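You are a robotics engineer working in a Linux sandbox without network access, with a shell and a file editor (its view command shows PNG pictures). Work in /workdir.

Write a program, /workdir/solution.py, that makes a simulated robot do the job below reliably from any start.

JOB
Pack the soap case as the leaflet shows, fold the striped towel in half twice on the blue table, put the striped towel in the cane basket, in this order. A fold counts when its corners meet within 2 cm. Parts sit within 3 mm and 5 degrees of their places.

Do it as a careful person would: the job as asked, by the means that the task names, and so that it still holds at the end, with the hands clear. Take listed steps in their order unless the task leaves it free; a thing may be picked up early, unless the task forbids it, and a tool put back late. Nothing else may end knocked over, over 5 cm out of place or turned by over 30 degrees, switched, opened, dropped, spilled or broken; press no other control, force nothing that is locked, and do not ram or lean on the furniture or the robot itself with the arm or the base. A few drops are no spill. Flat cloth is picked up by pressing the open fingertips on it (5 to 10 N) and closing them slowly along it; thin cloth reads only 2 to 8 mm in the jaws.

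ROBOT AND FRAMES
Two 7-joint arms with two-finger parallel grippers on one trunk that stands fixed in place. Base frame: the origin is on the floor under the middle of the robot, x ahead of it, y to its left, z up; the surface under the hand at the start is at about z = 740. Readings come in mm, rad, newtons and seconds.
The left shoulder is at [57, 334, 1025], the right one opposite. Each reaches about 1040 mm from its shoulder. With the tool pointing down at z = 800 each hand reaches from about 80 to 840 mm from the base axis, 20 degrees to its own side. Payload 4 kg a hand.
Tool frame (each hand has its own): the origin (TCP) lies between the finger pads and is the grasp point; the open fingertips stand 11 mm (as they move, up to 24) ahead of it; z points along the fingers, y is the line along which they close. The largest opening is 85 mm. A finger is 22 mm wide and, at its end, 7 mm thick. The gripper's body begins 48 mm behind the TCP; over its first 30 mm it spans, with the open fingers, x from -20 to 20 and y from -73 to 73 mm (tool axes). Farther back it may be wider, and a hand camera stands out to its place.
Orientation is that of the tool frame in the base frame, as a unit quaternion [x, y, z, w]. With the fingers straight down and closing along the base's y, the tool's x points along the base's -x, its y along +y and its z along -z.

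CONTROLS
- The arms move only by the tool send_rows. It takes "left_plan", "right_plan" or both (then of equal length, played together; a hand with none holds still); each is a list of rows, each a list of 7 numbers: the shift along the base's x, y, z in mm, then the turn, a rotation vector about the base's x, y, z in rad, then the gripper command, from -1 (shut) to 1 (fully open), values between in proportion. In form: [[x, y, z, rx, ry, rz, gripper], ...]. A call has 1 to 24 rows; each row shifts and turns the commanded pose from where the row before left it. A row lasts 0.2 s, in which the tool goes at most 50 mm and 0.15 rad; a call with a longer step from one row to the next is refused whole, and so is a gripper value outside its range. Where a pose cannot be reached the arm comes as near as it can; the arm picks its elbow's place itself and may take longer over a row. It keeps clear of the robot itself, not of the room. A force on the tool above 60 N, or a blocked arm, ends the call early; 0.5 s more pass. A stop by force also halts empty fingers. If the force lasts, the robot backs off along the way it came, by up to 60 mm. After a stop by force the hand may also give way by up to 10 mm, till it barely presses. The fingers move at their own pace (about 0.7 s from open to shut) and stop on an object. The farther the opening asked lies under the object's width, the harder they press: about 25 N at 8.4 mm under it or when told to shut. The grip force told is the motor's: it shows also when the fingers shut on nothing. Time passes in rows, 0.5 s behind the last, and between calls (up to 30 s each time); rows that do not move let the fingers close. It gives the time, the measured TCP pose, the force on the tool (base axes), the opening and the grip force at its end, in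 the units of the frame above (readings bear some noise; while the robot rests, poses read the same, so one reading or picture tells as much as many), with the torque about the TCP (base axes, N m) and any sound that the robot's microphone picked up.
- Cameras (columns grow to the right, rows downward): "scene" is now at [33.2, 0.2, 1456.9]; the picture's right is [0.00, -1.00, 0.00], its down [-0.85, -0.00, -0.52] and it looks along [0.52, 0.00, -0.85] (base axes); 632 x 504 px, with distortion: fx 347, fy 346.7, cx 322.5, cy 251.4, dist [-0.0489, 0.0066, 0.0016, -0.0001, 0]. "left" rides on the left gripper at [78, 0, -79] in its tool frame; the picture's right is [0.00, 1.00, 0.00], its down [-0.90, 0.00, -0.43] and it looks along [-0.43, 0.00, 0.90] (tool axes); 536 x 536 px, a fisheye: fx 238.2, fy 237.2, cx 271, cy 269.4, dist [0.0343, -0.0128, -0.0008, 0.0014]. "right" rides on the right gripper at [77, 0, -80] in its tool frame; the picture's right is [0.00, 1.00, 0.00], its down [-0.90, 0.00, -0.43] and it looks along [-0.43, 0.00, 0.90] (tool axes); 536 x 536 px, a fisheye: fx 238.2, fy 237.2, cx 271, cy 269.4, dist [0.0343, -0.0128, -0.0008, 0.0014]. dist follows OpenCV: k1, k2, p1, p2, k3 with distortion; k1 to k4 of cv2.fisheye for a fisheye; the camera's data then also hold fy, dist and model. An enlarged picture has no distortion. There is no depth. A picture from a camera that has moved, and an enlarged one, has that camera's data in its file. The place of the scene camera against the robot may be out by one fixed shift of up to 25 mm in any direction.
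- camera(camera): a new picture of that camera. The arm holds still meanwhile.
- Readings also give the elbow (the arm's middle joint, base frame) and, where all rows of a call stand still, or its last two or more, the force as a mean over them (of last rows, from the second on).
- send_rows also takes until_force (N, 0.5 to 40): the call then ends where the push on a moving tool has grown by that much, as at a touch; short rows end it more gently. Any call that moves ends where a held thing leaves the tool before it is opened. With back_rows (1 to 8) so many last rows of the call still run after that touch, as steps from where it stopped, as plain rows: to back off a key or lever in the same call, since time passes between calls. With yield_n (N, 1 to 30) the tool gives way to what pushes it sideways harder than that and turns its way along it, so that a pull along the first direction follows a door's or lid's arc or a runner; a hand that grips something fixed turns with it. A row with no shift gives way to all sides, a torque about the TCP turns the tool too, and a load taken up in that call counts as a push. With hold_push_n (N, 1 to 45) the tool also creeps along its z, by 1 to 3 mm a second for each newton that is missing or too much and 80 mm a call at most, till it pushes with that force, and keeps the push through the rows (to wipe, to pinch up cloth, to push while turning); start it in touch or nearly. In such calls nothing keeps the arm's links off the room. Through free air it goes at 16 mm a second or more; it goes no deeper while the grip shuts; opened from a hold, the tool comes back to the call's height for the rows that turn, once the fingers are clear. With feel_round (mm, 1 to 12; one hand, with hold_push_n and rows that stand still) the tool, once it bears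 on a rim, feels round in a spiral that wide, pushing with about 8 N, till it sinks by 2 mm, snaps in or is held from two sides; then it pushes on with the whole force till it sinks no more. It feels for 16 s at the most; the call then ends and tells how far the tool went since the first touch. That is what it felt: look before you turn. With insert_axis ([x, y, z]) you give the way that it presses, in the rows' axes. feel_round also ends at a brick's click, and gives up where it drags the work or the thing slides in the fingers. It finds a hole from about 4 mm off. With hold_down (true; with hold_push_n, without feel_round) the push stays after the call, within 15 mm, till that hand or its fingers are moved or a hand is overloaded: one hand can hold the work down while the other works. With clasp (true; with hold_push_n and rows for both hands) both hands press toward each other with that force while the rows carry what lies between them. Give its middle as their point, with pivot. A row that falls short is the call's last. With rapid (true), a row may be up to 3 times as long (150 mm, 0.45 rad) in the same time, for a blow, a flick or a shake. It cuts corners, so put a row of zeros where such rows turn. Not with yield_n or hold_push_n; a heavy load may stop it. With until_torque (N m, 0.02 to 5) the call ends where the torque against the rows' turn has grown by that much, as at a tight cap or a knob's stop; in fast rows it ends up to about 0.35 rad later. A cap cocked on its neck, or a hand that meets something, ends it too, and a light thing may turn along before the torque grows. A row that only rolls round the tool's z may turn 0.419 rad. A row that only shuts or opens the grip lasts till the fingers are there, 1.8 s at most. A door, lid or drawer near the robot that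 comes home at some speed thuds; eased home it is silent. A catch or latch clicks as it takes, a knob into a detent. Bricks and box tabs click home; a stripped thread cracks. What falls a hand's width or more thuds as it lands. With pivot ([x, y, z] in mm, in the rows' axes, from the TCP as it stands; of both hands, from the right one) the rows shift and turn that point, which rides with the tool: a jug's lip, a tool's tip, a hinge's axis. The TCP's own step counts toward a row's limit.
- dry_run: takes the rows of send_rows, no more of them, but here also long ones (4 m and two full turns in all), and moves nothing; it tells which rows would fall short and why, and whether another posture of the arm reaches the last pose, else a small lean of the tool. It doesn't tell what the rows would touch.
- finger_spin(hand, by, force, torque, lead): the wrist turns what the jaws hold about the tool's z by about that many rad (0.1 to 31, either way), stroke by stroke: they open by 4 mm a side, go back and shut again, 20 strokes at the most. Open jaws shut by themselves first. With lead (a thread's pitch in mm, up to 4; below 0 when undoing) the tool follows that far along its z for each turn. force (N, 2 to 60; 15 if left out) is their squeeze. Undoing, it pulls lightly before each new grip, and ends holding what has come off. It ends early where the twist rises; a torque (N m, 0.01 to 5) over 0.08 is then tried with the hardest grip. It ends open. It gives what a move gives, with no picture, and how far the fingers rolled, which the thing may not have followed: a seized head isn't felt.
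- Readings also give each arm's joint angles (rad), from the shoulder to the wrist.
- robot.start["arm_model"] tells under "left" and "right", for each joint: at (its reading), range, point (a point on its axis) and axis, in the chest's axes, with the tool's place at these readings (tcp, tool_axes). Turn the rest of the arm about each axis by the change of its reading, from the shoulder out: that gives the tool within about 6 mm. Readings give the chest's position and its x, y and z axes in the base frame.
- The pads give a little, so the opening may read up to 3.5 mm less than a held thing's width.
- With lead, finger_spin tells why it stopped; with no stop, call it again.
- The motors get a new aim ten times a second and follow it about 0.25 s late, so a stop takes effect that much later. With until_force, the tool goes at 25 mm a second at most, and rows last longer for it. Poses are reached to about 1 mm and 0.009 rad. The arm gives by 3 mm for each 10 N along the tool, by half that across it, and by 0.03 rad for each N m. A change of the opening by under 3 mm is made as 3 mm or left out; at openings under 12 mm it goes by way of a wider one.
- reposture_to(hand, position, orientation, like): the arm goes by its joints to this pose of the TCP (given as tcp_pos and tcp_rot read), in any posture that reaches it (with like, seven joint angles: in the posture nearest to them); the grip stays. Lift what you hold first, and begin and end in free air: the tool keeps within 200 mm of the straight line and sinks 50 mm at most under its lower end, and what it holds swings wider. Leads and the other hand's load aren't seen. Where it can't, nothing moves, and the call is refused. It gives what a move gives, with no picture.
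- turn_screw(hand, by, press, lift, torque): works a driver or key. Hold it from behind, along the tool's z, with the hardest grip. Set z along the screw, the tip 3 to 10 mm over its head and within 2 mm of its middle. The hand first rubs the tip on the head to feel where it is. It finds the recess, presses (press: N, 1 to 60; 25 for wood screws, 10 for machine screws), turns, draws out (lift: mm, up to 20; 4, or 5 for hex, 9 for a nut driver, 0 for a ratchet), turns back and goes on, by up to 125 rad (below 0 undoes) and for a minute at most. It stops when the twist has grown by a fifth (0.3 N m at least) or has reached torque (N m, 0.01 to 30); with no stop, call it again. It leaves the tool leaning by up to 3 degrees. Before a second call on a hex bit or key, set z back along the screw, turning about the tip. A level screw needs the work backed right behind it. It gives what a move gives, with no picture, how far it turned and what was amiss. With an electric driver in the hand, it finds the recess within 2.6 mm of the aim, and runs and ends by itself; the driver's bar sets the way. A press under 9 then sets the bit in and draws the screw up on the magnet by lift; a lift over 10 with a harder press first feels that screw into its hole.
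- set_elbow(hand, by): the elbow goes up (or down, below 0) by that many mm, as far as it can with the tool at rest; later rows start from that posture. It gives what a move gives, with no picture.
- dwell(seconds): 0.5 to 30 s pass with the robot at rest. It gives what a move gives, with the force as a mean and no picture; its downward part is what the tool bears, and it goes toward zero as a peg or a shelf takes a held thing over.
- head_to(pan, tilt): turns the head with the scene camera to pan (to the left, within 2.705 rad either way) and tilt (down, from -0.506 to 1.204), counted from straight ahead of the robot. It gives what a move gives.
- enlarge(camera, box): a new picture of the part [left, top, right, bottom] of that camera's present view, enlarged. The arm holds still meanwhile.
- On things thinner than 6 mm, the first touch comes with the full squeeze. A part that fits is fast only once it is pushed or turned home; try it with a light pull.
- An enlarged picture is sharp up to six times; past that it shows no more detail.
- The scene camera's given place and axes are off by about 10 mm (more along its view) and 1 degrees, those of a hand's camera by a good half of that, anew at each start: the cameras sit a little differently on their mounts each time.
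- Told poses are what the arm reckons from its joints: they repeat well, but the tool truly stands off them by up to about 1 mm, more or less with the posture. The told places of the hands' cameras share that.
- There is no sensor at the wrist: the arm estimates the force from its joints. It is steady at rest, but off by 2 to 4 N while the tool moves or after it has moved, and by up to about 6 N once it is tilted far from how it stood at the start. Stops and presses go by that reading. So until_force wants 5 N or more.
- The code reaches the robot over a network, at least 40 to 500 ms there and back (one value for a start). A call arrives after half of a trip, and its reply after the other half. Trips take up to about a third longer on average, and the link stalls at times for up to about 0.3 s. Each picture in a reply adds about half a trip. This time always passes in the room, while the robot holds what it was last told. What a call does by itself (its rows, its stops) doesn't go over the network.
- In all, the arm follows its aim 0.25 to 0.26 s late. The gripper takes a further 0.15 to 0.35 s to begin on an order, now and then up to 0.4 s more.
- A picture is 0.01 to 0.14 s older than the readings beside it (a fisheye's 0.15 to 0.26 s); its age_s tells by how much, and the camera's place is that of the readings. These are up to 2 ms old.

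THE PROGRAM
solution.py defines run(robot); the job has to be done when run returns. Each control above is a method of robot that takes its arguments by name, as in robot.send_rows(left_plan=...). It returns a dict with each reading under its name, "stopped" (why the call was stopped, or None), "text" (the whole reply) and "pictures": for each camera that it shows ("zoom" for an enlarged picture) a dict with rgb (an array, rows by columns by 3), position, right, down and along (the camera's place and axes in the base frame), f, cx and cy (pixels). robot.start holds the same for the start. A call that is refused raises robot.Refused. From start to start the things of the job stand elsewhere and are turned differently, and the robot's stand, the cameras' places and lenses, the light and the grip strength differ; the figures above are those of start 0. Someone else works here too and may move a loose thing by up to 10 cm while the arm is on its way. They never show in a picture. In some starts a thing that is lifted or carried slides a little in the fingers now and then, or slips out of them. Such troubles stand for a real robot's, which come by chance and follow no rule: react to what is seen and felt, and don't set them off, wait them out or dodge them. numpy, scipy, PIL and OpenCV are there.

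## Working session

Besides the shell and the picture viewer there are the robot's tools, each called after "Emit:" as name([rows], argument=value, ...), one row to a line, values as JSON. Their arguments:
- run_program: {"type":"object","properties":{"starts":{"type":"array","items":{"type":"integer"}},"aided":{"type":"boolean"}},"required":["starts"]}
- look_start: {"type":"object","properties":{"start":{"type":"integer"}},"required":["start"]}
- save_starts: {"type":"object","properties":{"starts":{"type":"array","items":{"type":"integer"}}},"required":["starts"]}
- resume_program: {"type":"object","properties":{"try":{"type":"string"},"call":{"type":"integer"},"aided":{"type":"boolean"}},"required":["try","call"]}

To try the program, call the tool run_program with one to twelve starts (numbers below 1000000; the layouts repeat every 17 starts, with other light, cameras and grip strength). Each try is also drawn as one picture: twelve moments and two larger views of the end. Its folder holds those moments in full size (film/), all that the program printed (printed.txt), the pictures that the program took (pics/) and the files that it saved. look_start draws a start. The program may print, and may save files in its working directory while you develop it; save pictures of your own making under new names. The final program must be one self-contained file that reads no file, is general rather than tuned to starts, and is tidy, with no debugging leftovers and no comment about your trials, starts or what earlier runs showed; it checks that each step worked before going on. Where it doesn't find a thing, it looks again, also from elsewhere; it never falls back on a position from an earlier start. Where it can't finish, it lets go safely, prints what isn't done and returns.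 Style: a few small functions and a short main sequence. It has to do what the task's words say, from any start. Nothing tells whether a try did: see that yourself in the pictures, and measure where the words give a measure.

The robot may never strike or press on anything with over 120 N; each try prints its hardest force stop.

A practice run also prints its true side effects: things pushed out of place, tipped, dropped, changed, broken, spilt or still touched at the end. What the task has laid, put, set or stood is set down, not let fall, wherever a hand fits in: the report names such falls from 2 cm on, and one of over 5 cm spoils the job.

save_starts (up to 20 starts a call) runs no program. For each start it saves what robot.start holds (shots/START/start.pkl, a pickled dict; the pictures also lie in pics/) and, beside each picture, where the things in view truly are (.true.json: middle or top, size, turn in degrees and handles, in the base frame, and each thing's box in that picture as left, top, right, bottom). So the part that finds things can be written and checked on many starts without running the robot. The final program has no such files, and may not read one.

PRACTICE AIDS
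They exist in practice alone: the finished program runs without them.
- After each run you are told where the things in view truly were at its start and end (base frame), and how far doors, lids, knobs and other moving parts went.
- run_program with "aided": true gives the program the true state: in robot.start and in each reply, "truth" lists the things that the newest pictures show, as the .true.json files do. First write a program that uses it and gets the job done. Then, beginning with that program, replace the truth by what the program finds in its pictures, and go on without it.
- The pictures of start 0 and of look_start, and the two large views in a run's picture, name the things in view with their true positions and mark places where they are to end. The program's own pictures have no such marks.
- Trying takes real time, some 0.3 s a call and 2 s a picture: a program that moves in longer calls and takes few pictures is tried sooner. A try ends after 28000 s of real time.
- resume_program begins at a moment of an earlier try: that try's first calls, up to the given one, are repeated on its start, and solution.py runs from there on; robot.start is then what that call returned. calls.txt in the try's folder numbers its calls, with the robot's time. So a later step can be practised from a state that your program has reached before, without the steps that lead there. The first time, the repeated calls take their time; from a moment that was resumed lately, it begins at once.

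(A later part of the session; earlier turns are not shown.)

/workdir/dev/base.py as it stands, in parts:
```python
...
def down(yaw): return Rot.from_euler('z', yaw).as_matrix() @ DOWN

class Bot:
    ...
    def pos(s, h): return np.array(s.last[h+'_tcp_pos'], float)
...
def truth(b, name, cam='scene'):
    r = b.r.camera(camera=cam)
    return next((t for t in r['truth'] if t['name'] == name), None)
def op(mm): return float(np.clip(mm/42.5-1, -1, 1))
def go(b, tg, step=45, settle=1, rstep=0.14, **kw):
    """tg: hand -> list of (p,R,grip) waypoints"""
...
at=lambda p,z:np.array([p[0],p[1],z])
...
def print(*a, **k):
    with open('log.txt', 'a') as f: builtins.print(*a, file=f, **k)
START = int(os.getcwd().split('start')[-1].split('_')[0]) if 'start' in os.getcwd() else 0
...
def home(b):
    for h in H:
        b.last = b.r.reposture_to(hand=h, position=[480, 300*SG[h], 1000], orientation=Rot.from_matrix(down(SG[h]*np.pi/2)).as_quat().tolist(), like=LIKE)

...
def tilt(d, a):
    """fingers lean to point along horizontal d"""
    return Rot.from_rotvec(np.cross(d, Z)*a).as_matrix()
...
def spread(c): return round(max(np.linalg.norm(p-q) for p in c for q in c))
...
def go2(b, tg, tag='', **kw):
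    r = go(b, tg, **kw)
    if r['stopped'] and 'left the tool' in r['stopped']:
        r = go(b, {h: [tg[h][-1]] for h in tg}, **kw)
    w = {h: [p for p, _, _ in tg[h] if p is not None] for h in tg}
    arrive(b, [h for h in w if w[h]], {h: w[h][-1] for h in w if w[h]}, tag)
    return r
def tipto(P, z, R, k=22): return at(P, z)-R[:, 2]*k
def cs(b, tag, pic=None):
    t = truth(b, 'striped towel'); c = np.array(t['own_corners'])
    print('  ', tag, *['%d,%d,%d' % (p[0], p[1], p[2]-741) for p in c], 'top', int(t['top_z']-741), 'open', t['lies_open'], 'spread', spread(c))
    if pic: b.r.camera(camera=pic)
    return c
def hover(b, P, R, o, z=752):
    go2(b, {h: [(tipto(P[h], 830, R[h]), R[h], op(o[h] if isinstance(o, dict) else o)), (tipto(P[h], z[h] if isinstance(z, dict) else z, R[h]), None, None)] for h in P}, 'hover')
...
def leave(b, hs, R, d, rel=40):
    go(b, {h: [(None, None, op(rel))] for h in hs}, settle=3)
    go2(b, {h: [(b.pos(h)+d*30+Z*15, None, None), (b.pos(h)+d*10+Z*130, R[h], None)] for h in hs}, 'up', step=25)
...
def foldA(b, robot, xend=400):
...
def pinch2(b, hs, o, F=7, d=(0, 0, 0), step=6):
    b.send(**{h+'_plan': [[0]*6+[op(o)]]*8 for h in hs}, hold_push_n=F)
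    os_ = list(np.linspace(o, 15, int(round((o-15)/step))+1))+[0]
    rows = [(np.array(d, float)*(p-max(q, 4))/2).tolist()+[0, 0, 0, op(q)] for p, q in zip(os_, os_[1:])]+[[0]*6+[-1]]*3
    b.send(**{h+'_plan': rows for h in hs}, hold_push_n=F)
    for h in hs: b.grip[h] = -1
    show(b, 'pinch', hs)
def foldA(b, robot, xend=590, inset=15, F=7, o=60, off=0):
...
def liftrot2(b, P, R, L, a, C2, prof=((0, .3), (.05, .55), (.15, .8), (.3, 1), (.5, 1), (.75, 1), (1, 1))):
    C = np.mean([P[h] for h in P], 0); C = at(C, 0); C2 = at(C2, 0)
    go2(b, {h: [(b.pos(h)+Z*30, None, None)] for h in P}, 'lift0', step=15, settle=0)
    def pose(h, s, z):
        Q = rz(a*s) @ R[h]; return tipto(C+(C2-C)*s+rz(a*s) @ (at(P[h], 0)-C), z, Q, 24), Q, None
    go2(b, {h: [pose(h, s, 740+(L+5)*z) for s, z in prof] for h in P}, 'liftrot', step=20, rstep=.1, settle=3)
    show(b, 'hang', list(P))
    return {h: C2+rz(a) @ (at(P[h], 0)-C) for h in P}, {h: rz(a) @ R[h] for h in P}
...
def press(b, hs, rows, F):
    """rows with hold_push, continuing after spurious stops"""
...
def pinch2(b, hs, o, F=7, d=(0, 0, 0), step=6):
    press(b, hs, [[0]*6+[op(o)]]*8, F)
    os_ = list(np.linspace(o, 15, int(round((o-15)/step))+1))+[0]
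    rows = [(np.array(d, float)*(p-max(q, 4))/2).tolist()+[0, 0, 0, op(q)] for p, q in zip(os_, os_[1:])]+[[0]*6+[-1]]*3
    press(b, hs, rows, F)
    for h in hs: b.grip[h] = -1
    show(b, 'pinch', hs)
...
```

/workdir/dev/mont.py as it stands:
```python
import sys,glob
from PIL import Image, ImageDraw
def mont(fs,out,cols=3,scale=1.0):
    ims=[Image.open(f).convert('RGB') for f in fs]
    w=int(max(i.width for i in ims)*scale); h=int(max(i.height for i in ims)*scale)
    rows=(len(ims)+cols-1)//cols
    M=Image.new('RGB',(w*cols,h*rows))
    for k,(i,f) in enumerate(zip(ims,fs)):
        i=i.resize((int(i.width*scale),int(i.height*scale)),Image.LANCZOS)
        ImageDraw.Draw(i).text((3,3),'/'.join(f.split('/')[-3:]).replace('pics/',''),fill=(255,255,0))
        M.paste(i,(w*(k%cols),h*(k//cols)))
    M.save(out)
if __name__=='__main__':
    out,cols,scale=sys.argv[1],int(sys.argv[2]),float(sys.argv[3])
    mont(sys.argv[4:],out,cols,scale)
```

View /workdir/my/a.png

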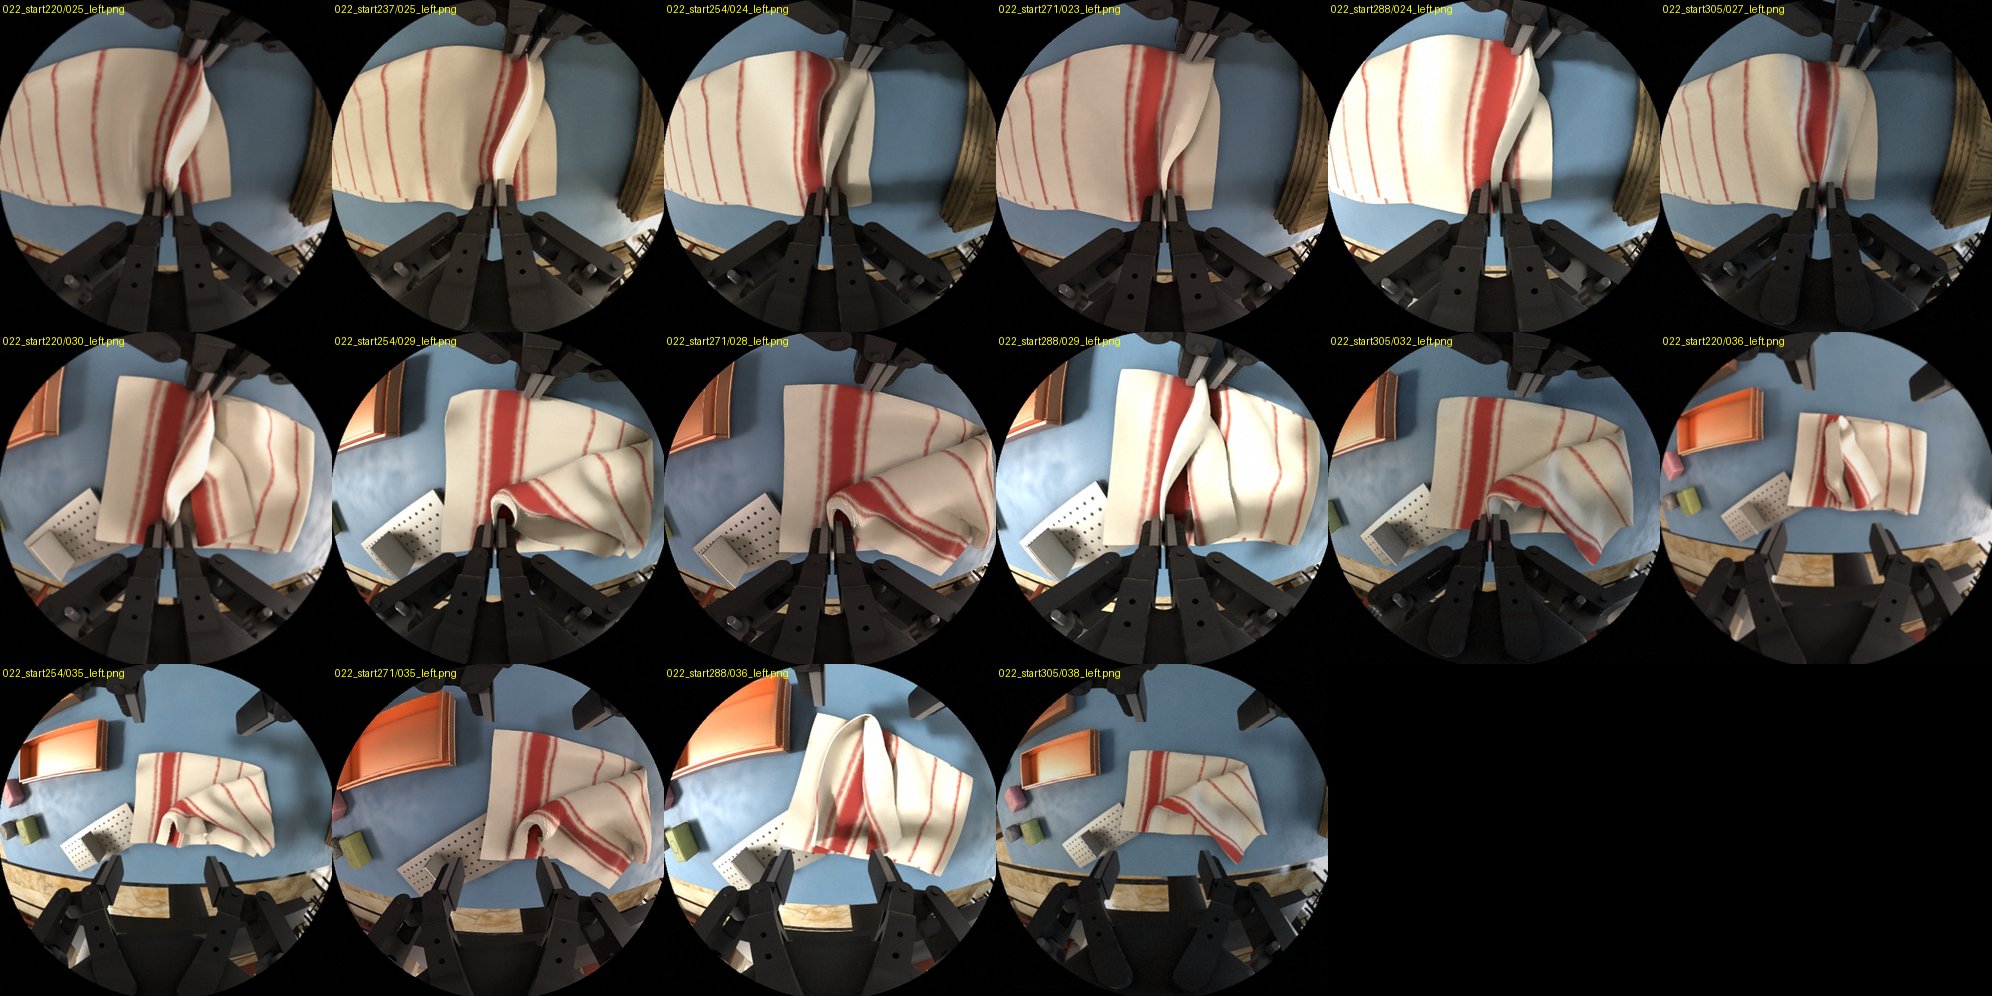

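```bash
cd /workdir
cat >> dev/base.py <<'EOF'
def drag(b, h, A, d, yaw, o=50, F=3):
    R = {h: down(yaw)}; hover(b, {h: at(A, 0)}, R, o, z=756)
    press(b, [h], [[0]*6+[op(o)]]*8, F); n = int(np.ceil(np.linalg.norm(d)/4)); z=b.pos(h)[2]
    press(b, [h], [(np.array(d)/n).tolist()+[0, 0, 0, op(o)]]*n+[[0]*6+[op(o)]]*2, F); cs(b, f'dragged z{z} {b.pos(h)[2]}')
    go(b, {h: [(b.pos(h)+Z*70, None, None)]}, step=15); return cs(b, 'free', h)
def run(robot):
    try: main(robot)
    except Abort: pass
    robot.head_to(pan=2.6, tilt=-.4)
EOF
cat > dev/e4.py <<'EOF'
def main(robot):
    b=Bot(robot); X=np.array([1.,0,0]); Y=np.array([0,1.,0])
    go(b,{'left':[([450,330,950],down(1.5),None)],'right':[(None,down(-np.pi),None)]})
    c=cs(b,'start')
    c=drag(b,'right',c[1]+[30,-50,0],[-12,0,0],-np.pi,F=2)
    c=drag(b,'right',c[1]+[30,-50,0],[0,-15,0],-np.pi,F=2)
    c=drag(b,'right',c[1]+[30,-50,0],[-12,0,0],-np.pi,F=4)
    c=drag(b,'right',c[1]+[30,-50,0],[0,15,0],-np.pi,F=4)
EOF
cat dev/base.py dev/e4.py > solution.py
```

```text
(no output)
```

Emit:
resume_program(try="020_start220", call=27, aided=true)

```text
start 220: the program ran to its end; ended at 122 s after 31 calls; force stops 0; side effects: none; picture: runs/023_start220/film.png
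truly, at the start (base frame, mm): copper soap case middle [591.0, 302.0, 756.0], turned -89.0 degrees; soap strainer middle [437.0, 235.0, 761.0], turned 119.0 degrees; laurel soap middle [458.0, 397.0, 757.0], turned 101.0 degrees; rose soap middle [537.0, 437.0, 757.0], turned 123.0 degrees; pumice stone middle [455.0, 482.0, 757.0], turned 86.0 degrees; henna pot middle [618.0, 509.0, 757.0], turned -173.0 degrees; copper case lid middle [708.0, 364.0, 769.0], turned -80.0 degrees; striped towel middle [587.0, -70.0, 741.0], its own corners [[445.0, 140.0, 741.0], [443.0, -262.0, 741.0], [720.0, -273.0, 741.0], [722.0, 127.0, 741.0]], 100% lying open; blue table top [700.0, -20.0, 740.0], turned -90.0 degrees; hamam basket top [577.0, -427.0, 745.0], turned -91.0 degrees; leaflet middle [920.0, 177.0, 873.0], turned -94.0 degrees
truly, at the end (base frame, mm): copper soap case middle [591.0, 302.0, 756.0], turned -89.0 degrees; soap strainer middle [437.0, 235.0, 761.0], turned 119.0 degrees; laurel soap middle [458.0, 397.0, 757.0], turned 101.0 degrees; striped towel middle [562.0, -20.0, 744.0], its own corners [[464.0, 46.0, 741.0], [483.0, 62.0, 741.0], [459.0, 37.0, 744.0], [465.0, 32.0, 743.0]], 28% lying open; blue table top [700.0, -20.0, 740.0], turned -90.0 degrees; leaflet middle [920.0, 177.0, 873.0], turned -94.0 degrees
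```

```bash
cd /workdir && cat runs/023*/log.txt; python3 dev/mont.py my/a.png 4 0.8 $(ls runs/023*/pics/*_right.png | tail -4)
```

```text
   start 463,36,0 481,50,0 459,26,3 465,22,2 top 27 open 0.27 spread 33
   dragged z773.4 769.7 463,36,0 481,50,0 459,26,3 465,22,2 top 27 open 0.27 spread 33
   free 463,36,0 481,50,0 459,26,3 465,22,2 top 27 open 0.27 spread 33
   dragged z774.4 771.1 463,36,0 481,50,0 459,26,3 465,22,2 top 27 open 0.27 spread 33
   free 463,36,0 481,50,0 459,26,3 465,22,2 top 27 open 0.27 spread 33
   dragged z770.3 765.8 463,36,0 481,50,0 459,26,3 465,22,2 top 27 open 0.27 spread 33
   free 463,36,0 481,49,0 459,26,3 464,22,2 top 27 open 0.27 spread 32
   dragged z768.1 764.7 464,45,0 482,62,0 459,36,3 465,32,2 top 26 open 0.28 spread 35
   free 464,46,0 483,62,0 459,37,3 465,32,2 top 25 open 0.28 spread 35
```

View /workdir/my/a.png

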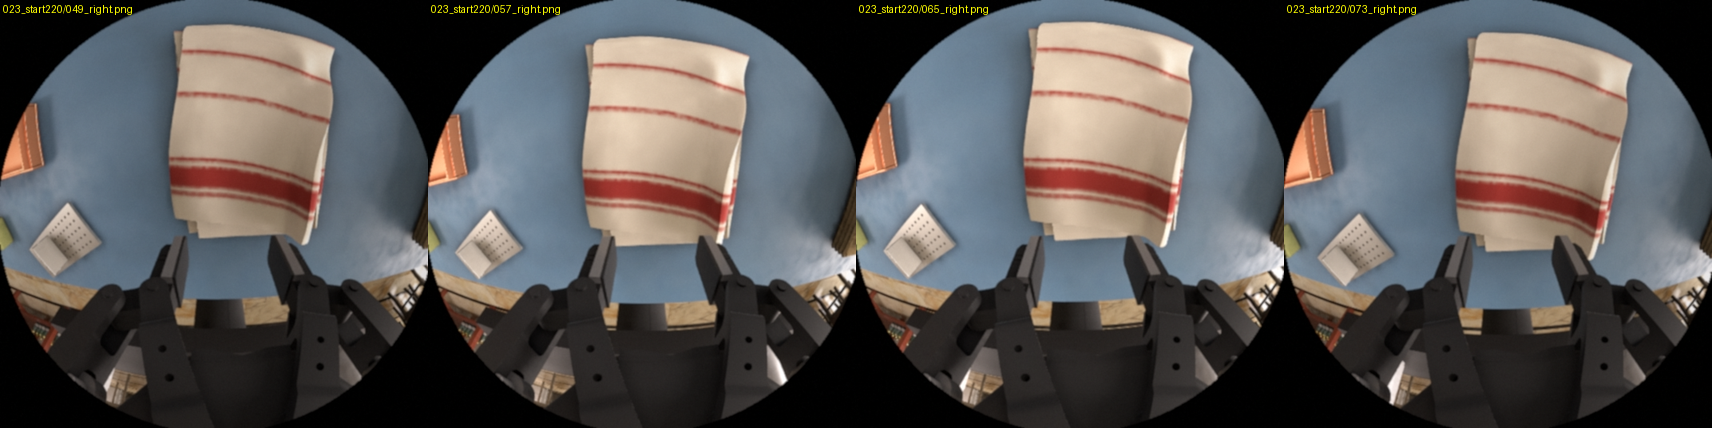

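```bash
cd /workdir
cat >> dev/base.py <<'EOF'
def rel(b, tag, d=np.array([1.,0,0])):
    t = truth(b, 'striped towel'); c = np.array(t['own_corners']); m = c.mean(0); e = np.cross(Z, d)
    print('  ', tag, ' '.join('%s(%d,%d,%d)' % (n, round((p-m)@d), round((p-m)@e), p[2]-741) for n, p in zip(('NL','NR','FR','FL'), c)), 'at %d,%d'%tuple(m[:2]), 'top', int(t['top_z']-741), 'S', spread(c)); return c
def path(b, P, R, d, pts, lean=0., step=20, tiltz=0, tag='lay'):
    def pose(h, x, z, tz=0):
        Q = tilt(-d, lean*x/pts[-1][0]) @ R[h]; return tipto(P[h]+d*x, 740+z+(tz if h=='left' else -tz)/2, Q, 24), Q, None
    go2(b, {h: [pose(h, *p) for p in pts] for h in P}, tag, step=step)
def hangB(b, robot, c, ex, ey, yaw, hx=-12, tx=128, o=50, F=7, oh=-6, ot=-6):
    M=c.mean(0)
    R={'left':tilt(ex,.1)@down(yaw+np.pi),'right':tilt(-ex,.1)@down(yaw-np.pi)}
    P={'left':M+ex*hx+ey*oh,'right':M+ex*tx+ey*ot}
    go(b,{'left':[(at(P['left']+ey*130,880),down(yaw+2.4),None),(None,R['left'],None)],'right':[(at(P['right']-ey*130,880),down(yaw-2.4),None),(None,R['right'],None)]})
    hover(b,P,R,o); pinch2(b,H,o,F); cs(b,'pinched','left')
    P,R=liftrot2(b,P,R,200,-np.pi/2-yaw,[420,-30]); rel(b,'hang2'); robot.camera(camera='left')
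    return P,R
EOF
cat > dev/e3.py <<'EOF'
def main(robot):
    b=Bot(robot); home(b); V=START//17%12
    hx,oh,ot=[(-12,-6,-6),(-12,-3,-3),(-9,-6,-6),(-15,-6,-6)][V%4]
    print('V',V,hx,oh,ot)
    c,ex,ey,yaw=foldA(b,robot,590)
    P,R=hangB(b,robot,c,ex,ey,yaw,hx=hx,oh=oh,ot=ot); X=np.array([1.,0,0])
    LAYS={'k.4':[(0,200),(18,155),(165,11)],'k.7':[(0,200),(32,155),(175,11)],'k1':[(0,200),(45,155),(185,11)],
      'graze':[(0,192),(25,178),(55,160),(235,11)],'graze-back':[(0,192),(50,170),(20,200),(38,155),(185,11)],'tilt':[(-20,200,30),(20,190,30),(38,150,0),(180,11)]}
    for i,(k,pts) in enumerate(LAYS.items()):
        path(b,P,R,X,pts); rel(b,k); robot.camera(camera='left')
        if i<len(LAYS)-1:
            path(b,P,R,X,[(pts[-1][0]*.6,100),(20,205),(0.1,205)]); 
            if i in(0,3): rel(b,'hang')
    leave(b,H,R,X); rel(b,'FOLD2'); robot.camera(camera='left')
EOF
cat dev/base.py dev/e3.py > solution.py
```

```text
(no output)
```

Emit:
run_program(starts=[220,237,254,271], aided=true)

```text
start 220: the program ran to its end; ended at 128 s after 53 calls; force stops 0; side effects: none; picture: runs/024_start220/film.png
truly, at the start (base frame, mm): copper soap case middle [591.0, 302.0, 756.0], turned -89.0 degrees; soap strainer middle [437.0, 235.0, 761.0], turned 119.0 degrees; laurel soap middle [458.0, 397.0, 757.0], turned 101.0 degrees; rose soap middle [537.0, 437.0, 757.0], turned 123.0 degrees; pumice stone middle [455.0, 482.0, 757.0], turned 86.0 degrees; henna pot middle [618.0, 509.0, 757.0], turned -173.0 degrees; copper case lid middle [708.0, 364.0, 769.0], turned -80.0 degrees; striped towel middle [587.0, -70.0, 741.0], its own corners [[445.0, 140.0, 741.0], [443.0, -262.0, 741.0], [720.0, -273.0, 741.0], [722.0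, 127.0, 741.0]], 100% lying open; blue table top [700.0, -20.0, 740.0], turned -90.0 degrees; hamam basket top [577.0, -427.0, 745.0], turned -91.0 degrees; leaflet middle [920.0, 177.0, 873.0], turned -94.0 degrees
truly, at the end (base frame, mm): copper soap case middle [591.0, 302.0, 756.0], turned -89.0 degrees; soap strainer middle [437.0, 235.0, 761.0], turned 119.0 degrees; laurel soap middle [458.0, 397.0, 757.0], turned 101.0 degrees; rose soap middle [537.0, 437.0, 757.0], turned 123.0 degrees; copper case lid middle [708.0, 364.0, 769.0], turned -80.0 degrees; striped towel middle [517.0, -36.0, 748.0], its own corners [[459.0, 48.0, 741.0], [413.0, 4.0, 741.0], [420.0, 7.0, 741.0], [426.0, 32.0, 741.0]], 27% lying open; blue table top [700.0, -20.0, 740.0], turned -90.0 degrees; leaflet middle [920.0, 177.0, 873.0], turned -94.0 degrees; cane basket middle [577.0, -427.0, 760.0], turned -91.0 degrees

start 237: the program ran to its end; ended at 124 s after 53 calls; force stops 0; side effects: none; picture: runs/024_start237/film.png
truly, at the start (base frame, mm): copper soap case middle [591.0, 302.0, 756.0], turned -89.0 degrees; soap strainer middle [437.0, 235.0, 761.0], turned 119.0 degrees; laurel soap middle [458.0, 397.0, 757.0], turned 101.0 degrees; rose soap middle [537.0, 437.0, 757.0], turned 123.0 degrees; pumice stone middle [455.0, 482.0, 757.0], turned 86.0 degrees; henna pot middle [618.0, 509.0, 757.0], turned -173.0 degrees; copper case lid middle [708.0, 364.0, 769.0], turned -80.0 degrees; striped towel middle [587.0, -70.0, 741.0], its own corners [[445.0, 140.0, 741.0], [443.0, -262.0, 741.0], [720.0, -273.0, 741.0], [722.0, 127.0, 741.0]], 100% lying open; blue table top [700.0, -20.0, 740.0], turned -90.0 degrees; hamam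 basket top [577.0, -427.0, 745.0], turned -91.0 degrees; cane basket middle [577.0, -427.0, 760.0], turned -91.0 degrees
truly, at the end (base frame, mm): copper soap case middle [591.0, 302.0, 756.0], turned -89.0 degrees; soap strainer middle [437.0, 235.0, 761.0], turned 119.0 degrees; laurel soap middle [458.0, 397.0, 757.0], turned 101.0 degrees; rose soap middle [537.0, 437.0, 757.0], turned 123.0 degrees; henna pot middle [618.0, 509.0, 757.0], turned -173.0 degrees; copper case lid middle [708.0, 364.0, 769.0], turned -80.0 degrees; striped towel middle [528.0, -39.0, 751.0], its own corners [[444.0, 16.0, 741.0], [425.0, 7.0, 744.0], [424.0, 4.0, 742.0], [442.0, 13.0, 741.0]], 25% lying open; blue table top [700.0, -20.0, 740.0], turned -90.0 degrees; leaflet middle [920.0, 177.0, 873.0], turned -94.0 degrees; cane basket middle [577.0, -427.0, 760.0], turned -91.0 degrees

start 254: the program ran to its end; ended at 110 s after 53 calls; force stops 0; side effects: none; picture: runs/024_start254/film.png
truly, at the start (base frame, mm): copper soap case middle [591.0, 302.0, 756.0], turned -89.0 degrees; soap strainer middle [437.0, 235.0, 761.0], turned 119.0 degrees; laurel soap middle [458.0, 396.0, 757.0], turned 101.0 degrees; rose soap middle [537.0, 437.0, 757.0], turned 122.0 degrees; pumice stone middle [455.0, 482.0, 757.0], turned 86.0 degrees; henna pot middle [618.0, 509.0, 757.0], turned -173.0 degrees; copper case lid middle [708.0, 363.0, 769.0], turned -80.0 degrees; striped towel middle [586.0, -70.0, 741.0], its own corners [[445.0, 139.0, 741.0], [443.0, -262.0, 741.0], [720.0, -274.0, 741.0], [722.0, 127.0, 741.0]], 100% lying open; blue table top [700.0, -20.0, 740.0], turned -90.0 degrees; hamam basket top [576.0, -428.0, 745.0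], turned -91.0 degrees
truly, at the end (base frame, mm): copper soap case middle [591.0, 302.0, 756.0], turned -89.0 degrees; soap strainer middle [437.0, 235.0, 761.0], turned 119.0 degrees; laurel soap middle [458.0, 396.0, 757.0], turned 101.0 degrees; rose soap middle [537.0, 437.0, 757.0], turned 122.0 degrees; henna pot middle [618.0, 509.0, 757.0], turned -173.0 degrees; copper case lid middle [708.0, 363.0, 769.0], turned -80.0 degrees; striped towel middle [526.0, -32.0, 748.0], its own corners [[466.0, 40.0, 741.0], [436.0, 36.0, 753.0], [433.0, 17.0, 742.0], [449.0, 25.0, 741.0]], 25% lying open; blue table top [700.0, -20.0, 740.0], turned -90.0 degrees; leaflet middle [920.0, 176.0, 873.0], turned -94.0 degrees; cane basket middle [576.0, -428.0, 760.0], turned -91.0 degrees

start 271: the program ran to its end; ended at 109 s after 53 calls; force stops 0; side effects: none; picture: runs/024_start271/film.png
truly, at the start (base frame, mm): copper soap case middle [591.0, 302.0, 756.0], turned -89.0 degrees; soap strainer middle [437.0, 235.0, 761.0], turned 119.0 degrees; laurel soap middle [458.0, 396.0, 757.0], turned 101.0 degrees; rose soap middle [537.0, 437.0, 757.0], turned 122.0 degrees; pumice stone middle [455.0, 482.0, 757.0], turned 86.0 degrees; henna pot middle [618.0, 509.0, 757.0], turned -173.0 degrees; copper case lid middle [708.0, 363.0, 769.0], turned -80.0 degrees; striped towel middle [586.0, -70.0, 741.0], its own corners [[445.0, 139.0, 741.0], [443.0, -262.0, 741.0], [720.0, -274.0, 741.0], [722.0, 127.0, 741.0]], 100% lying open; blue table top [700.0, -20.0, 740.0], turned -90.0 degrees; hamam basket top [576.0, -428.0, 745.0], turned -91.0 degrees
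truly, at the end (base frame, mm): copper soap case middle [591.0, 302.0, 756.0], turned -89.0 degrees; soap strainer middle [437.0, 235.0, 761.0], turned 119.0 degrees; rose soap middle [537.0, 437.0, 757.0], turned 122.0 degrees; copper case lid middle [708.0, 363.0, 769.0], turned -80.0 degrees; striped towel middle [532.0, -38.0, 752.0], its own corners [[457.0, 25.0, 741.0], [437.0, 18.0, 748.0], [430.0, 7.0, 744.0], [432.0, 14.0, 741.0]], 25% lying open; blue table top [700.0, -20.0, 740.0], turned -90.0 degrees; leaflet middle [920.0, 176.0, 873.0], turned -94.0 degrees; cane basket middle [576.0, -428.0, 760.0], turned -91.0 degrees
```

```bash
cd /workdir && for f in runs/024*/log.txt; do sed -n '1p;4,$p' $f; done; python3 dev/mont.py my/a.png 8 0.46 $(for d in runs/024*; do ls $d/pics/*_left.png | sed -n '3,10p'; done)
```

```text
V 0 -12 -6 -6
   FOLD1 473,142,1 466,-260,1 473,-273,0 476,128,0 top 16 open 0.54 spread 415
pinch 60.9  | l z765.8 o5.4 g2.8 | r z765.3 o1.7 g23.6
   pinched 473,120,1 478,-242,1 484,-254,0 475,106,0 top 31 open 0.49 spread 374
hang 69.6  | l z968.8 o2.0 g24.4 | r z968.9 o1.7 g23.4
   hang2 NL(10,12,19) NR(-8,-3,24) FR(-8,-4,17) FL(8,-4,21) at 416,17 top 222 S 24
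   k.4 NL(18,15,0) NR(-16,-5,1) FR(-11,-4,0) FL(9,-6,0) at 425,22 top 32 S 39
   hang NL(20,13,22) NR(-10,0,24) FR(-7,-9,18) FL(-4,-4,22) at 426,17 top 222 S 35
   k.7 NL(11,14,0) NR(-9,-3,3) FR(-6,-4,1) FL(3,-6,1) at 416,15 top 31 S 26
   k1 NL(14,12,0) NR(-16,-6,0) FR(-4,-4,0) FL(6,-2,0) at 430,15 top 29 S 34
   graze NL(6,10,0) NR(-8,-5,4) FR(-3,-6,3) FL(5,1,2) at 475,20 top 27 S 21
   hang NL(10,9,20) NR(-6,1,23) FR(-3,-8,17) FL(0,-2,21) at 424,16 top 222 S 22
   graze-back NL(17,14,0) NR(-13,-4,0) FR(-6,-6,0) FL(3,-2,0) at 431,17 top 28 S 35
   tilt NL(30,25,0) NR(-18,-20,0) FR(-10,-16,0) FL(-2,10,0) at 429,21 top 27 S 65
   FOLD2 NL(30,25,0) NR(-16,-19,0) FR(-10,-16,0) FL(-4,9,0) at 429,22 top 33 S 64
V 1 -12 -3 -3
   FOLD1 474,141,1 468,-261,1 474,-271,0 478,126,0 top 16 open 0.54 spread 412
pinch 63.4  | l z765.3 o2.0 g35.8 | r z765.0 o2.0 g35.8
   pinched 479,124,0 488,-247,1 492,-256,0 481,108,0 top 33 open 0.49 spread 380
hang 71.1  | l z969.7 o2.0 g36.2 | r z968.6 o2.0 g35.9
   hang2 NL(11,2,20) NR(-11,-6,25) FR(-9,1,19) FL(9,3,23) at 420,15 top 226 S 24
   k.4 NL(21,5,0) NR(-23,-9,0) FR(-19,1,0) FL(20,2,0) at 420,2 top 37 S 46
   hang NL(9,0,22) NR(-10,-7,24) FR(-7,0,19) FL(7,6,28) at 432,10 top 225 S 22
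   k.7 NL(24,0,0) NR(-20,-6,4) FR(-18,2,4) FL(16,4,0) at 432,4 top 34 S 44
   k1 NL(25,10,0) NR(-23,-12,0) FR(-20,-6,0) FL(17,7,0) at 442,0 top 34 S 53
   graze NL(16,4,0) NR(-12,-4,6) FR(-10,0,6) FL(6,0,0) at 488,6 top 35 S 29
   hang NL(11,5,27) NR(-10,-6,25) FR(-8,-3,21) FL(7,4,30) at 434,13 top 226 S 24
   graze-back NL(22,10,0) NR(-20,-10,1) FR(-18,-8,0) FL(16,6,0) at 444,2 top 34 S 46
   tilt NL(10,6,1) NR(-8,-2,7) FR(-10,-6,5) FL(8,3,2) at 434,10 top 35 S 23
   FOLD2 NL(10,6,0) NR(-9,-3,3) FR(-10,-6,1) FL(8,3,0) at 433,10 top 33 S 23
V 2 -9 -6 -6
   FOLD1 473,140,1 467,-261,1 472,-272,0 476,126,0 top 16 open 0.55 spread 412
pinch 50.2  | l z765.6 o3.2 g27.8 | r z765.2 o2.0 g27.8
   pinched 468,114,2 469,-237,2 479,-253,0 477,105,0 top 20 open 0.48 spread 367
hang 57.7  | l z969.1 o2.4 g27.5 | r z969.1 o2.0 g27.9
   hang2 NL(2,5,22) NR(-2,9,41) FR(-2,-5,18) FL(1,-8,22) at 428,28 top 221 S 27
   k.4 NL(17,4,0) NR(-14,14,8) FR(-7,-4,0) FL(3,-15,0) at 432,26 top 44 S 35
   hang NL(11,3,26) NR(-14,13,42) FR(1,-9,22) FL(3,-7,24) at 439,31 top 220 S 33
   k.7 NL(18,6,0) NR(-10,14,6) FR(-6,-8,0) FL(-2,-12,0) at 442,28 top 44 S 29
   k1 NL(27,7,0) NR(0,17,0) FR(-20,-9,0) FL(-8,-16,0) at 441,27 top 33 S 50
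   graze NL(30,9,0) NR(-8,9,0) FR(-16,-8,0) FL(-6,-9,0) at 489,26 top 29 S 49
   hang NL(11,5,27) NR(0,12,41) FR(-6,-8,19) FL(-5,-8,22) at 430,28 top 220 S 30
   graze-back NL(28,9,0) NR(-4,9,0) FR(-16,-9,1) FL(-9,-10,0) at 444,24 top 29 S 48
   tilt NL(20,10,0) NR(-10,7,13) FR(-12,-12,1) FL(2,-4,0) at 446,29 top 30 S 39
   FOLD2 NL(20,10,0) NR(-10,6,12) FR(-13,-12,1) FL(3,-4,0) at 446,29 top 29 S 40
V 3 -15 -6 -6
   FOLD1 473,141,1 468,-261,1 476,-273,0 476,125,0 top 17 open 0.55 spread 414
pinch 49.5  | l z764.9 o1.9 g33.8 | r z765.5 o1.9 g33.9
   pinched 482,123,0 484,-247,1 492,-258,0 482,106,0 top 37 open 0.48 spread 381
hang 56.9  | l z969.2 o1.9 g33.9 | r z969.2 o1.9 g33.8
   hang2 NL(11,4,21) NR(-10,-8,26) FR(-9,2,19) FL(9,3,22) at 418,15 top 226 S 25
   k.4 NL(4,3,0) NR(-5,-6,2) FR(-3,5,0) FL(3,-2,1) at 415,10 top 40 S 13
   hang NL(8,2,20) NR(-13,-8,26) FR(1,-1,19) FL(5,6,23) at 427,11 top 225 S 24
   k.7 NL(6,1,0) NR(-11,-8,0) FR(1,5,2) FL(5,2,2) at 423,4 top 37 S 19
   k1 NL(9,3,0) NR(-13,-8,0) FR(-2,2,1) FL(6,4,2) at 435,6 top 37 S 25
   graze NL(8,5,0) NR(-8,-5,0) FR(-4,-2,0) FL(4,2,0) at 478,6 top 34 S 19
   hang NL(4,2,22) NR(-2,-4,28) FR(-1,-2,21) FL(-1,4,24) at 421,12 top 226 S 10
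   graze-back NL(18,9,0) NR(-12,-6,0) FR(-8,-3,0) FL(2,-1,0) at 434,9 top 34 S 33
   tilt NL(18,8,0) NR(-2,2,9) FR(-9,-8,4) FL(-8,-2,0) at 439,15 top 39 S 32
   FOLD2 NL(18,9,0) NR(-2,2,7) FR(-9,-9,3) FL(-7,-2,0) at 439,16 top 39 S 33
```

View /workdir/my/a.png

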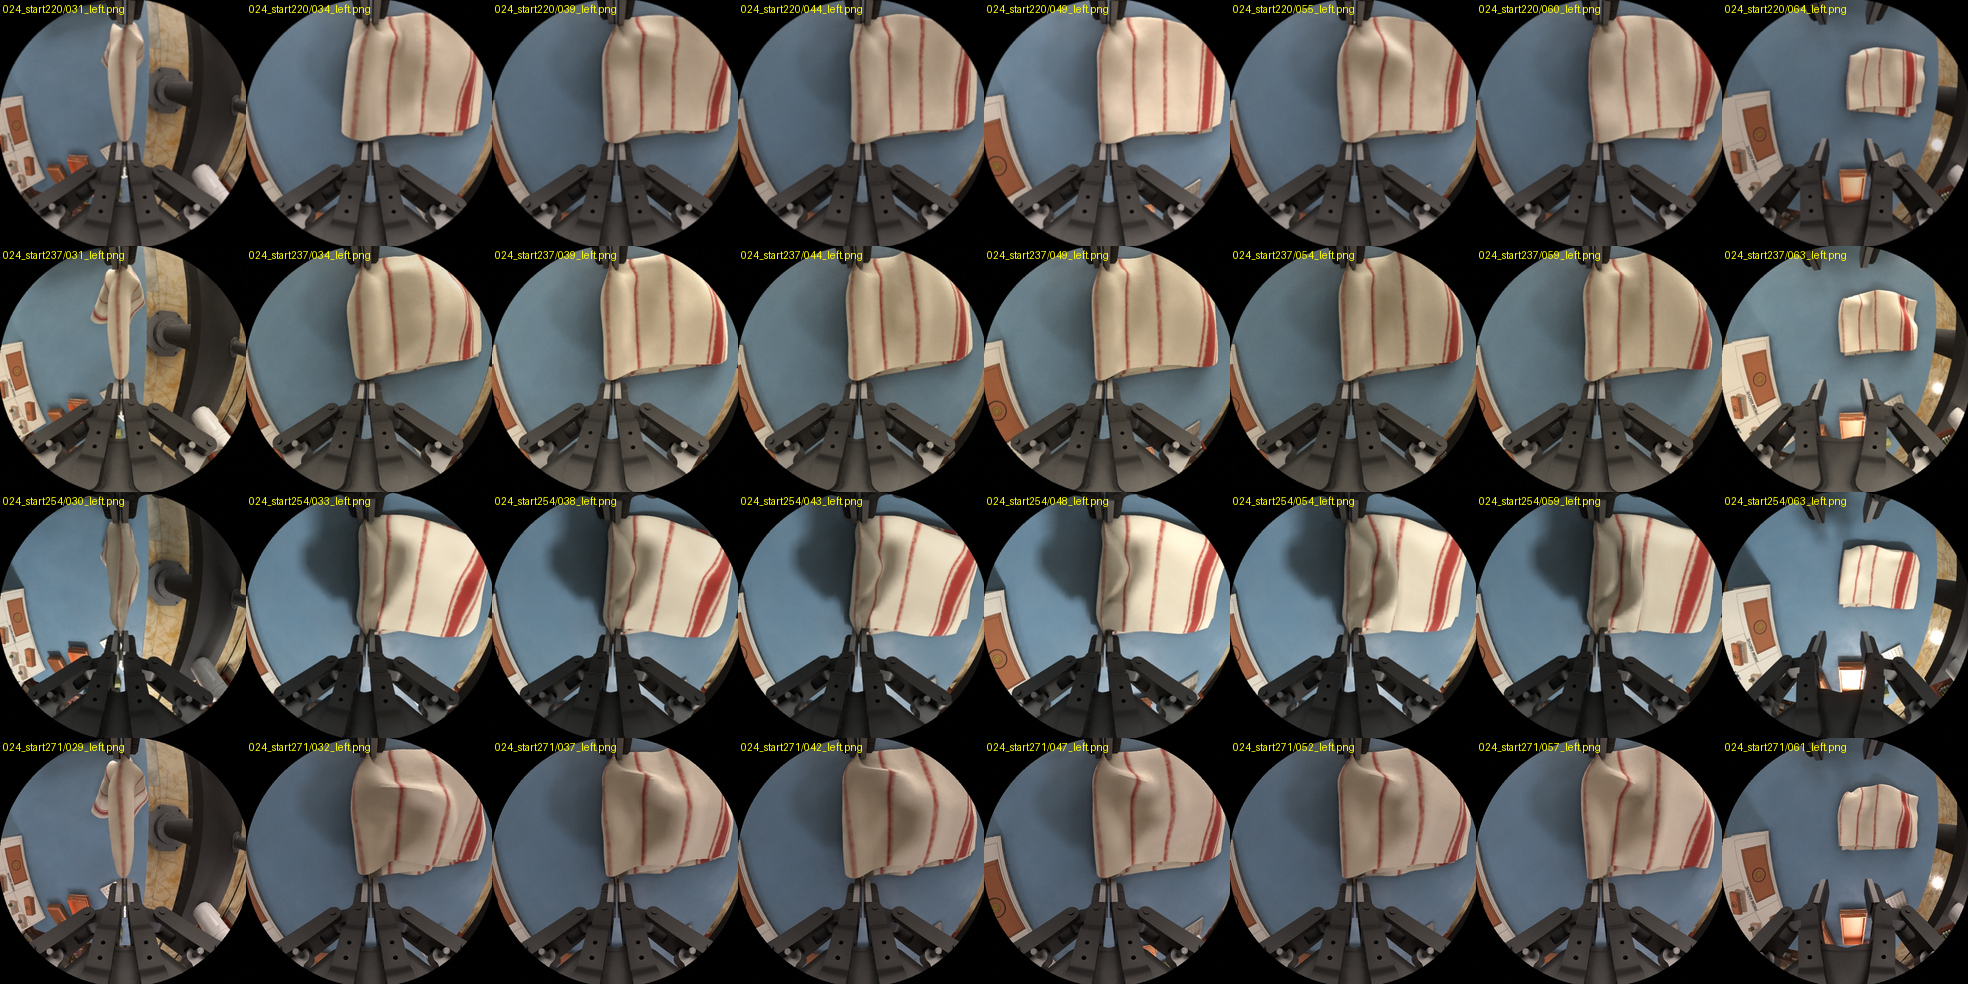

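```bash
cd /workdir
cat > dev/e3.py <<'EOF'
def main(robot):
    b=Bot(robot); home(b); V=START//17%12
    hx,oh,ot=[(-15,-6,-6),(-15,-3,-3),(-18,-6,-6),(-15,-6,-6)][V%4]
    print('V',V,hx,oh,ot)
    c,ex,ey,yaw=foldA(b,robot,590)
    P,R=hangB(b,robot,c,ex,ey,yaw,hx=hx,oh=oh,ot=ot); X=np.array([1.,0,0])
    LAYS={'long':([(-50,205),(-45,180),(30,150),(150,11),(235,11)],0),
      'long.2':([(-50,205),(-45,180),(30,150),(150,11),(220,11)],.2),
      'edge':([(-95,205),(-95,110),(60,60),(180,11),(235,11)],0),
      'edge.2':([(-95,205),(-95,110),(60,60),(180,11),(220,11)],.2),
      'edgehigh':([(-95,205),(-95,130),(200,60),(235,30)],0),
      'edgelow':([(-95,205),(-95,60),(-30,12),(220,12)],.2)}
    K=list(LAYS); K=K[V%4:]+K[:V%4]
    for i,k in enumerate(K):
        pts,lean=LAYS[k]
        path(b,P,R,X,pts,lean); rel(b,k); robot.camera(camera='left')
        if i<len(LAYS)-1:
            path(b,P,R,X,[(pts[-1][0]*.6,100),(20,205),(0.1,205)]); 
    leave(b,H,R,X); rel(b,'FOLD2'); robot.camera(camera='left')
EOF
cat dev/base.py dev/e3.py > solution.py
```

```text
(no output)
```

Emit:
run_program(starts=[220,237,254,271], aided=true)

```text
start 220: the program ran to its end; ended at 139 s after 58 calls; force stops 0; side effects: none; picture: runs/025_start220/film.png
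truly, at the start (base frame, mm): copper soap case middle [591.0, 302.0, 756.0], turned -89.0 degrees; soap strainer middle [437.0, 235.0, 761.0], turned 119.0 degrees; laurel soap middle [458.0, 397.0, 757.0], turned 101.0 degrees; rose soap middle [537.0, 437.0, 757.0], turned 123.0 degrees; pumice stone middle [455.0, 482.0, 757.0], turned 86.0 degrees; henna pot middle [618.0, 509.0, 757.0], turned -173.0 degrees; copper case lid middle [708.0, 364.0, 769.0], turned -80.0 degrees; striped towel middle [587.0, -70.0, 741.0], its own corners [[445.0, 140.0, 741.0], [443.0, -262.0, 741.0], [720.0, -273.0, 741.0], [722.0, 127.0, 741.0]], 100% lying open; blue table top [700.0, -20.0, 740.0], turned -90.0 degrees; hamam basket top [577.0, -427.0, 745.0], turned -91.0 degrees; leaflet middle [920.0, 177.0, 873.0], turned -94.0 degrees
truly, at the end (base frame, mm): copper soap case middle [591.0, 302.0, 756.0], turned -89.0 degrees; soap strainer middle [437.0, 235.0, 761.0], turned 119.0 degrees; laurel soap middle [458.0, 397.0, 757.0], turned 101.0 degrees; rose soap middle [537.0, 437.0, 757.0], turned 123.0 degrees; henna pot middle [618.0, 509.0, 757.0], turned -173.0 degrees; copper case lid middle [708.0, 364.0, 769.0], turned -80.0 degrees; striped towel middle [536.0, -77.0, 750.0], its own corners [[438.0, -102.0, 741.0], [467.0, -99.0, 758.0], [428.0, -158.0, 755.0], [424.0, -110.0, 750.0]], 23% lying open; blue table top [700.0, -20.0, 740.0], turned -90.0 degrees; leaflet middle [920.0, 177.0, 873.0], turned -94.0 degrees; cane basket middle [577.0, -427.0, 760.0], turned -91.0 degrees

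start 237: the program ran to its end; ended at 131 s after 57 calls; force stops 0; side effects: none; picture: runs/025_start237/film.png
truly, at the start (base frame, mm): copper soap case middle [591.0, 302.0, 756.0], turned -89.0 degrees; soap strainer middle [437.0, 235.0, 761.0], turned 119.0 degrees; laurel soap middle [458.0, 397.0, 757.0], turned 101.0 degrees; rose soap middle [537.0, 437.0, 757.0], turned 123.0 degrees; pumice stone middle [455.0, 482.0, 757.0], turned 86.0 degrees; henna pot middle [618.0, 509.0, 757.0], turned -173.0 degrees; copper case lid middle [708.0, 364.0, 769.0], turned -80.0 degrees; striped towel middle [587.0, -70.0, 741.0], its own corners [[445.0, 140.0, 741.0], [443.0, -262.0, 741.0], [720.0, -273.0, 741.0], [722.0, 127.0, 741.0]], 100% lying open; blue table top [700.0, -20.0, 740.0], turned -90.0 degrees; hamam basket top [577.0, -427.0, 745.0], turned -91.0 degrees; cane basket middle [577.0, -427.0, 760.0], turned -91.0 degrees
truly, at the end (base frame, mm): copper soap case middle [591.0, 302.0, 756.0], turned -89.0 degrees; soap strainer middle [437.0, 235.0, 761.0], turned 119.0 degrees; laurel soap middle [458.0, 397.0, 757.0], turned 101.0 degrees; pumice stone middle [455.0, 482.0, 757.0], turned 86.0 degrees; henna pot middle [618.0, 509.0, 757.0], turned -173.0 degrees; copper case lid middle [708.0, 364.0, 769.0], turned -80.0 degrees; striped towel middle [572.0, -44.0, 746.0], its own corners [[478.0, 24.0, 741.0], [465.0, 2.0, 743.0], [462.0, 2.0, 741.0], [478.0, 8.0, 743.0]], 28% lying open; blue table top [700.0, -20.0, 740.0], turned -90.0 degrees; leaflet middle [920.0, 177.0, 873.0], turned -94.0 degrees; cane basket middle [577.0, -427.0, 760.0], turned -91.0 degrees

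start 254: the program ran to its end; ended at 135 s after 57 calls; force stops 0; side effects: none; picture: runs/025_start254/film.png
truly, at the start (base frame, mm): copper soap case middle [591.0, 302.0, 756.0], turned -89.0 degrees; soap strainer middle [437.0, 235.0, 761.0], turned 119.0 degrees; laurel soap middle [458.0, 396.0, 757.0], turned 101.0 degrees; rose soap middle [537.0, 437.0, 757.0], turned 122.0 degrees; pumice stone middle [455.0, 482.0, 757.0], turned 86.0 degrees; henna pot middle [618.0, 509.0, 757.0], turned -173.0 degrees; copper case lid middle [708.0, 363.0, 769.0], turned -80.0 degrees; striped towel middle [586.0, -70.0, 741.0], its own corners [[445.0, 139.0, 741.0], [443.0, -262.0, 741.0], [720.0, -274.0, 741.0], [722.0, 127.0, 741.0]], 100% lying open; blue table top [700.0, -20.0, 740.0], turned -90.0 degrees; hamam basket top [576.0, -428.0, 745.0], turned -91.0 degrees
truly, at the end (base frame, mm): copper soap case middle [591.0, 302.0, 756.0], turned -89.0 degrees; soap strainer middle [437.0, 235.0, 761.0], turned 119.0 degrees; laurel soap middle [458.0, 396.0, 757.0], turned 101.0 degrees; rose soap middle [537.0, 437.0, 757.0], turned 122.0 degrees; pumice stone middle [455.0, 482.0, 757.0], turned 86.0 degrees; henna pot middle [618.0, 509.0, 757.0], turned -173.0 degrees; copper case lid middle [708.0, 363.0, 769.0], turned -80.0 degrees; striped towel middle [536.0, -88.0, 754.0], its own corners [[491.0, -53.0, 741.0], [432.0, -86.0, 741.0], [443.0, -198.0, 746.0], [527.0, -61.0, 741.0]], 24% lying open; blue table top [700.0, -20.0, 740.0], turned -90.0 degrees; leaflet middle [920.0, 176.0, 873.0], turned -94.0 degrees; cane basket middle [576.0, -428.0, 760.0], turned -91.0 degrees

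start 271: the program ran to its end; ended at 126 s after 57 calls; force stops 0; side effects: none; picture: runs/025_start271/film.png
truly, at the start (base frame, mm): copper soap case middle [591.0, 302.0, 756.0], turned -89.0 degrees; soap strainer middle [437.0, 235.0, 761.0], turned 119.0 degrees; laurel soap middle [458.0, 396.0, 757.0], turned 101.0 degrees; rose soap middle [537.0, 437.0, 757.0], turned 122.0 degrees; pumice stone middle [455.0, 482.0, 757.0], turned 86.0 degrees; henna pot middle [618.0, 509.0, 757.0], turned -173.0 degrees; copper case lid middle [708.0, 363.0, 769.0], turned -80.0 degrees; striped towel middle [586.0, -70.0, 741.0], its own corners [[445.0, 139.0, 741.0], [443.0, -262.0, 741.0], [720.0, -274.0, 741.0], [722.0, 127.0, 741.0]], 100% lying open; blue table top [700.0, -20.0, 740.0], turned -90.0 degrees; hamam basket top [576.0, -428.0, 745.0], turned -91.0 degrees
truly, at the end (base frame, mm): copper soap case middle [591.0, 302.0, 756.0], turned -89.0 degrees; soap strainer middle [437.0, 235.0, 761.0], turned 119.0 degrees; laurel soap middle [458.0, 396.0, 757.0], turned 101.0 degrees; pumice stone middle [455.0, 482.0, 757.0], turned 86.0 degrees; copper case lid middle [708.0, 363.0, 769.0], turned -80.0 degrees; striped towel middle [556.0, -73.0, 752.0], its own corners [[460.0, -51.0, 743.0], [490.0, 25.0, 751.0], [445.0, -161.0, 756.0], [442.0, -120.0, 754.0]], 27% lying open; blue table top [700.0, -20.0, 740.0], turned -90.0 degrees; leaflet middle [920.0, 176.0, 873.0], turned -94.0 degrees; cane basket middle [576.0, -428.0, 760.0], turned -91.0 degrees
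```

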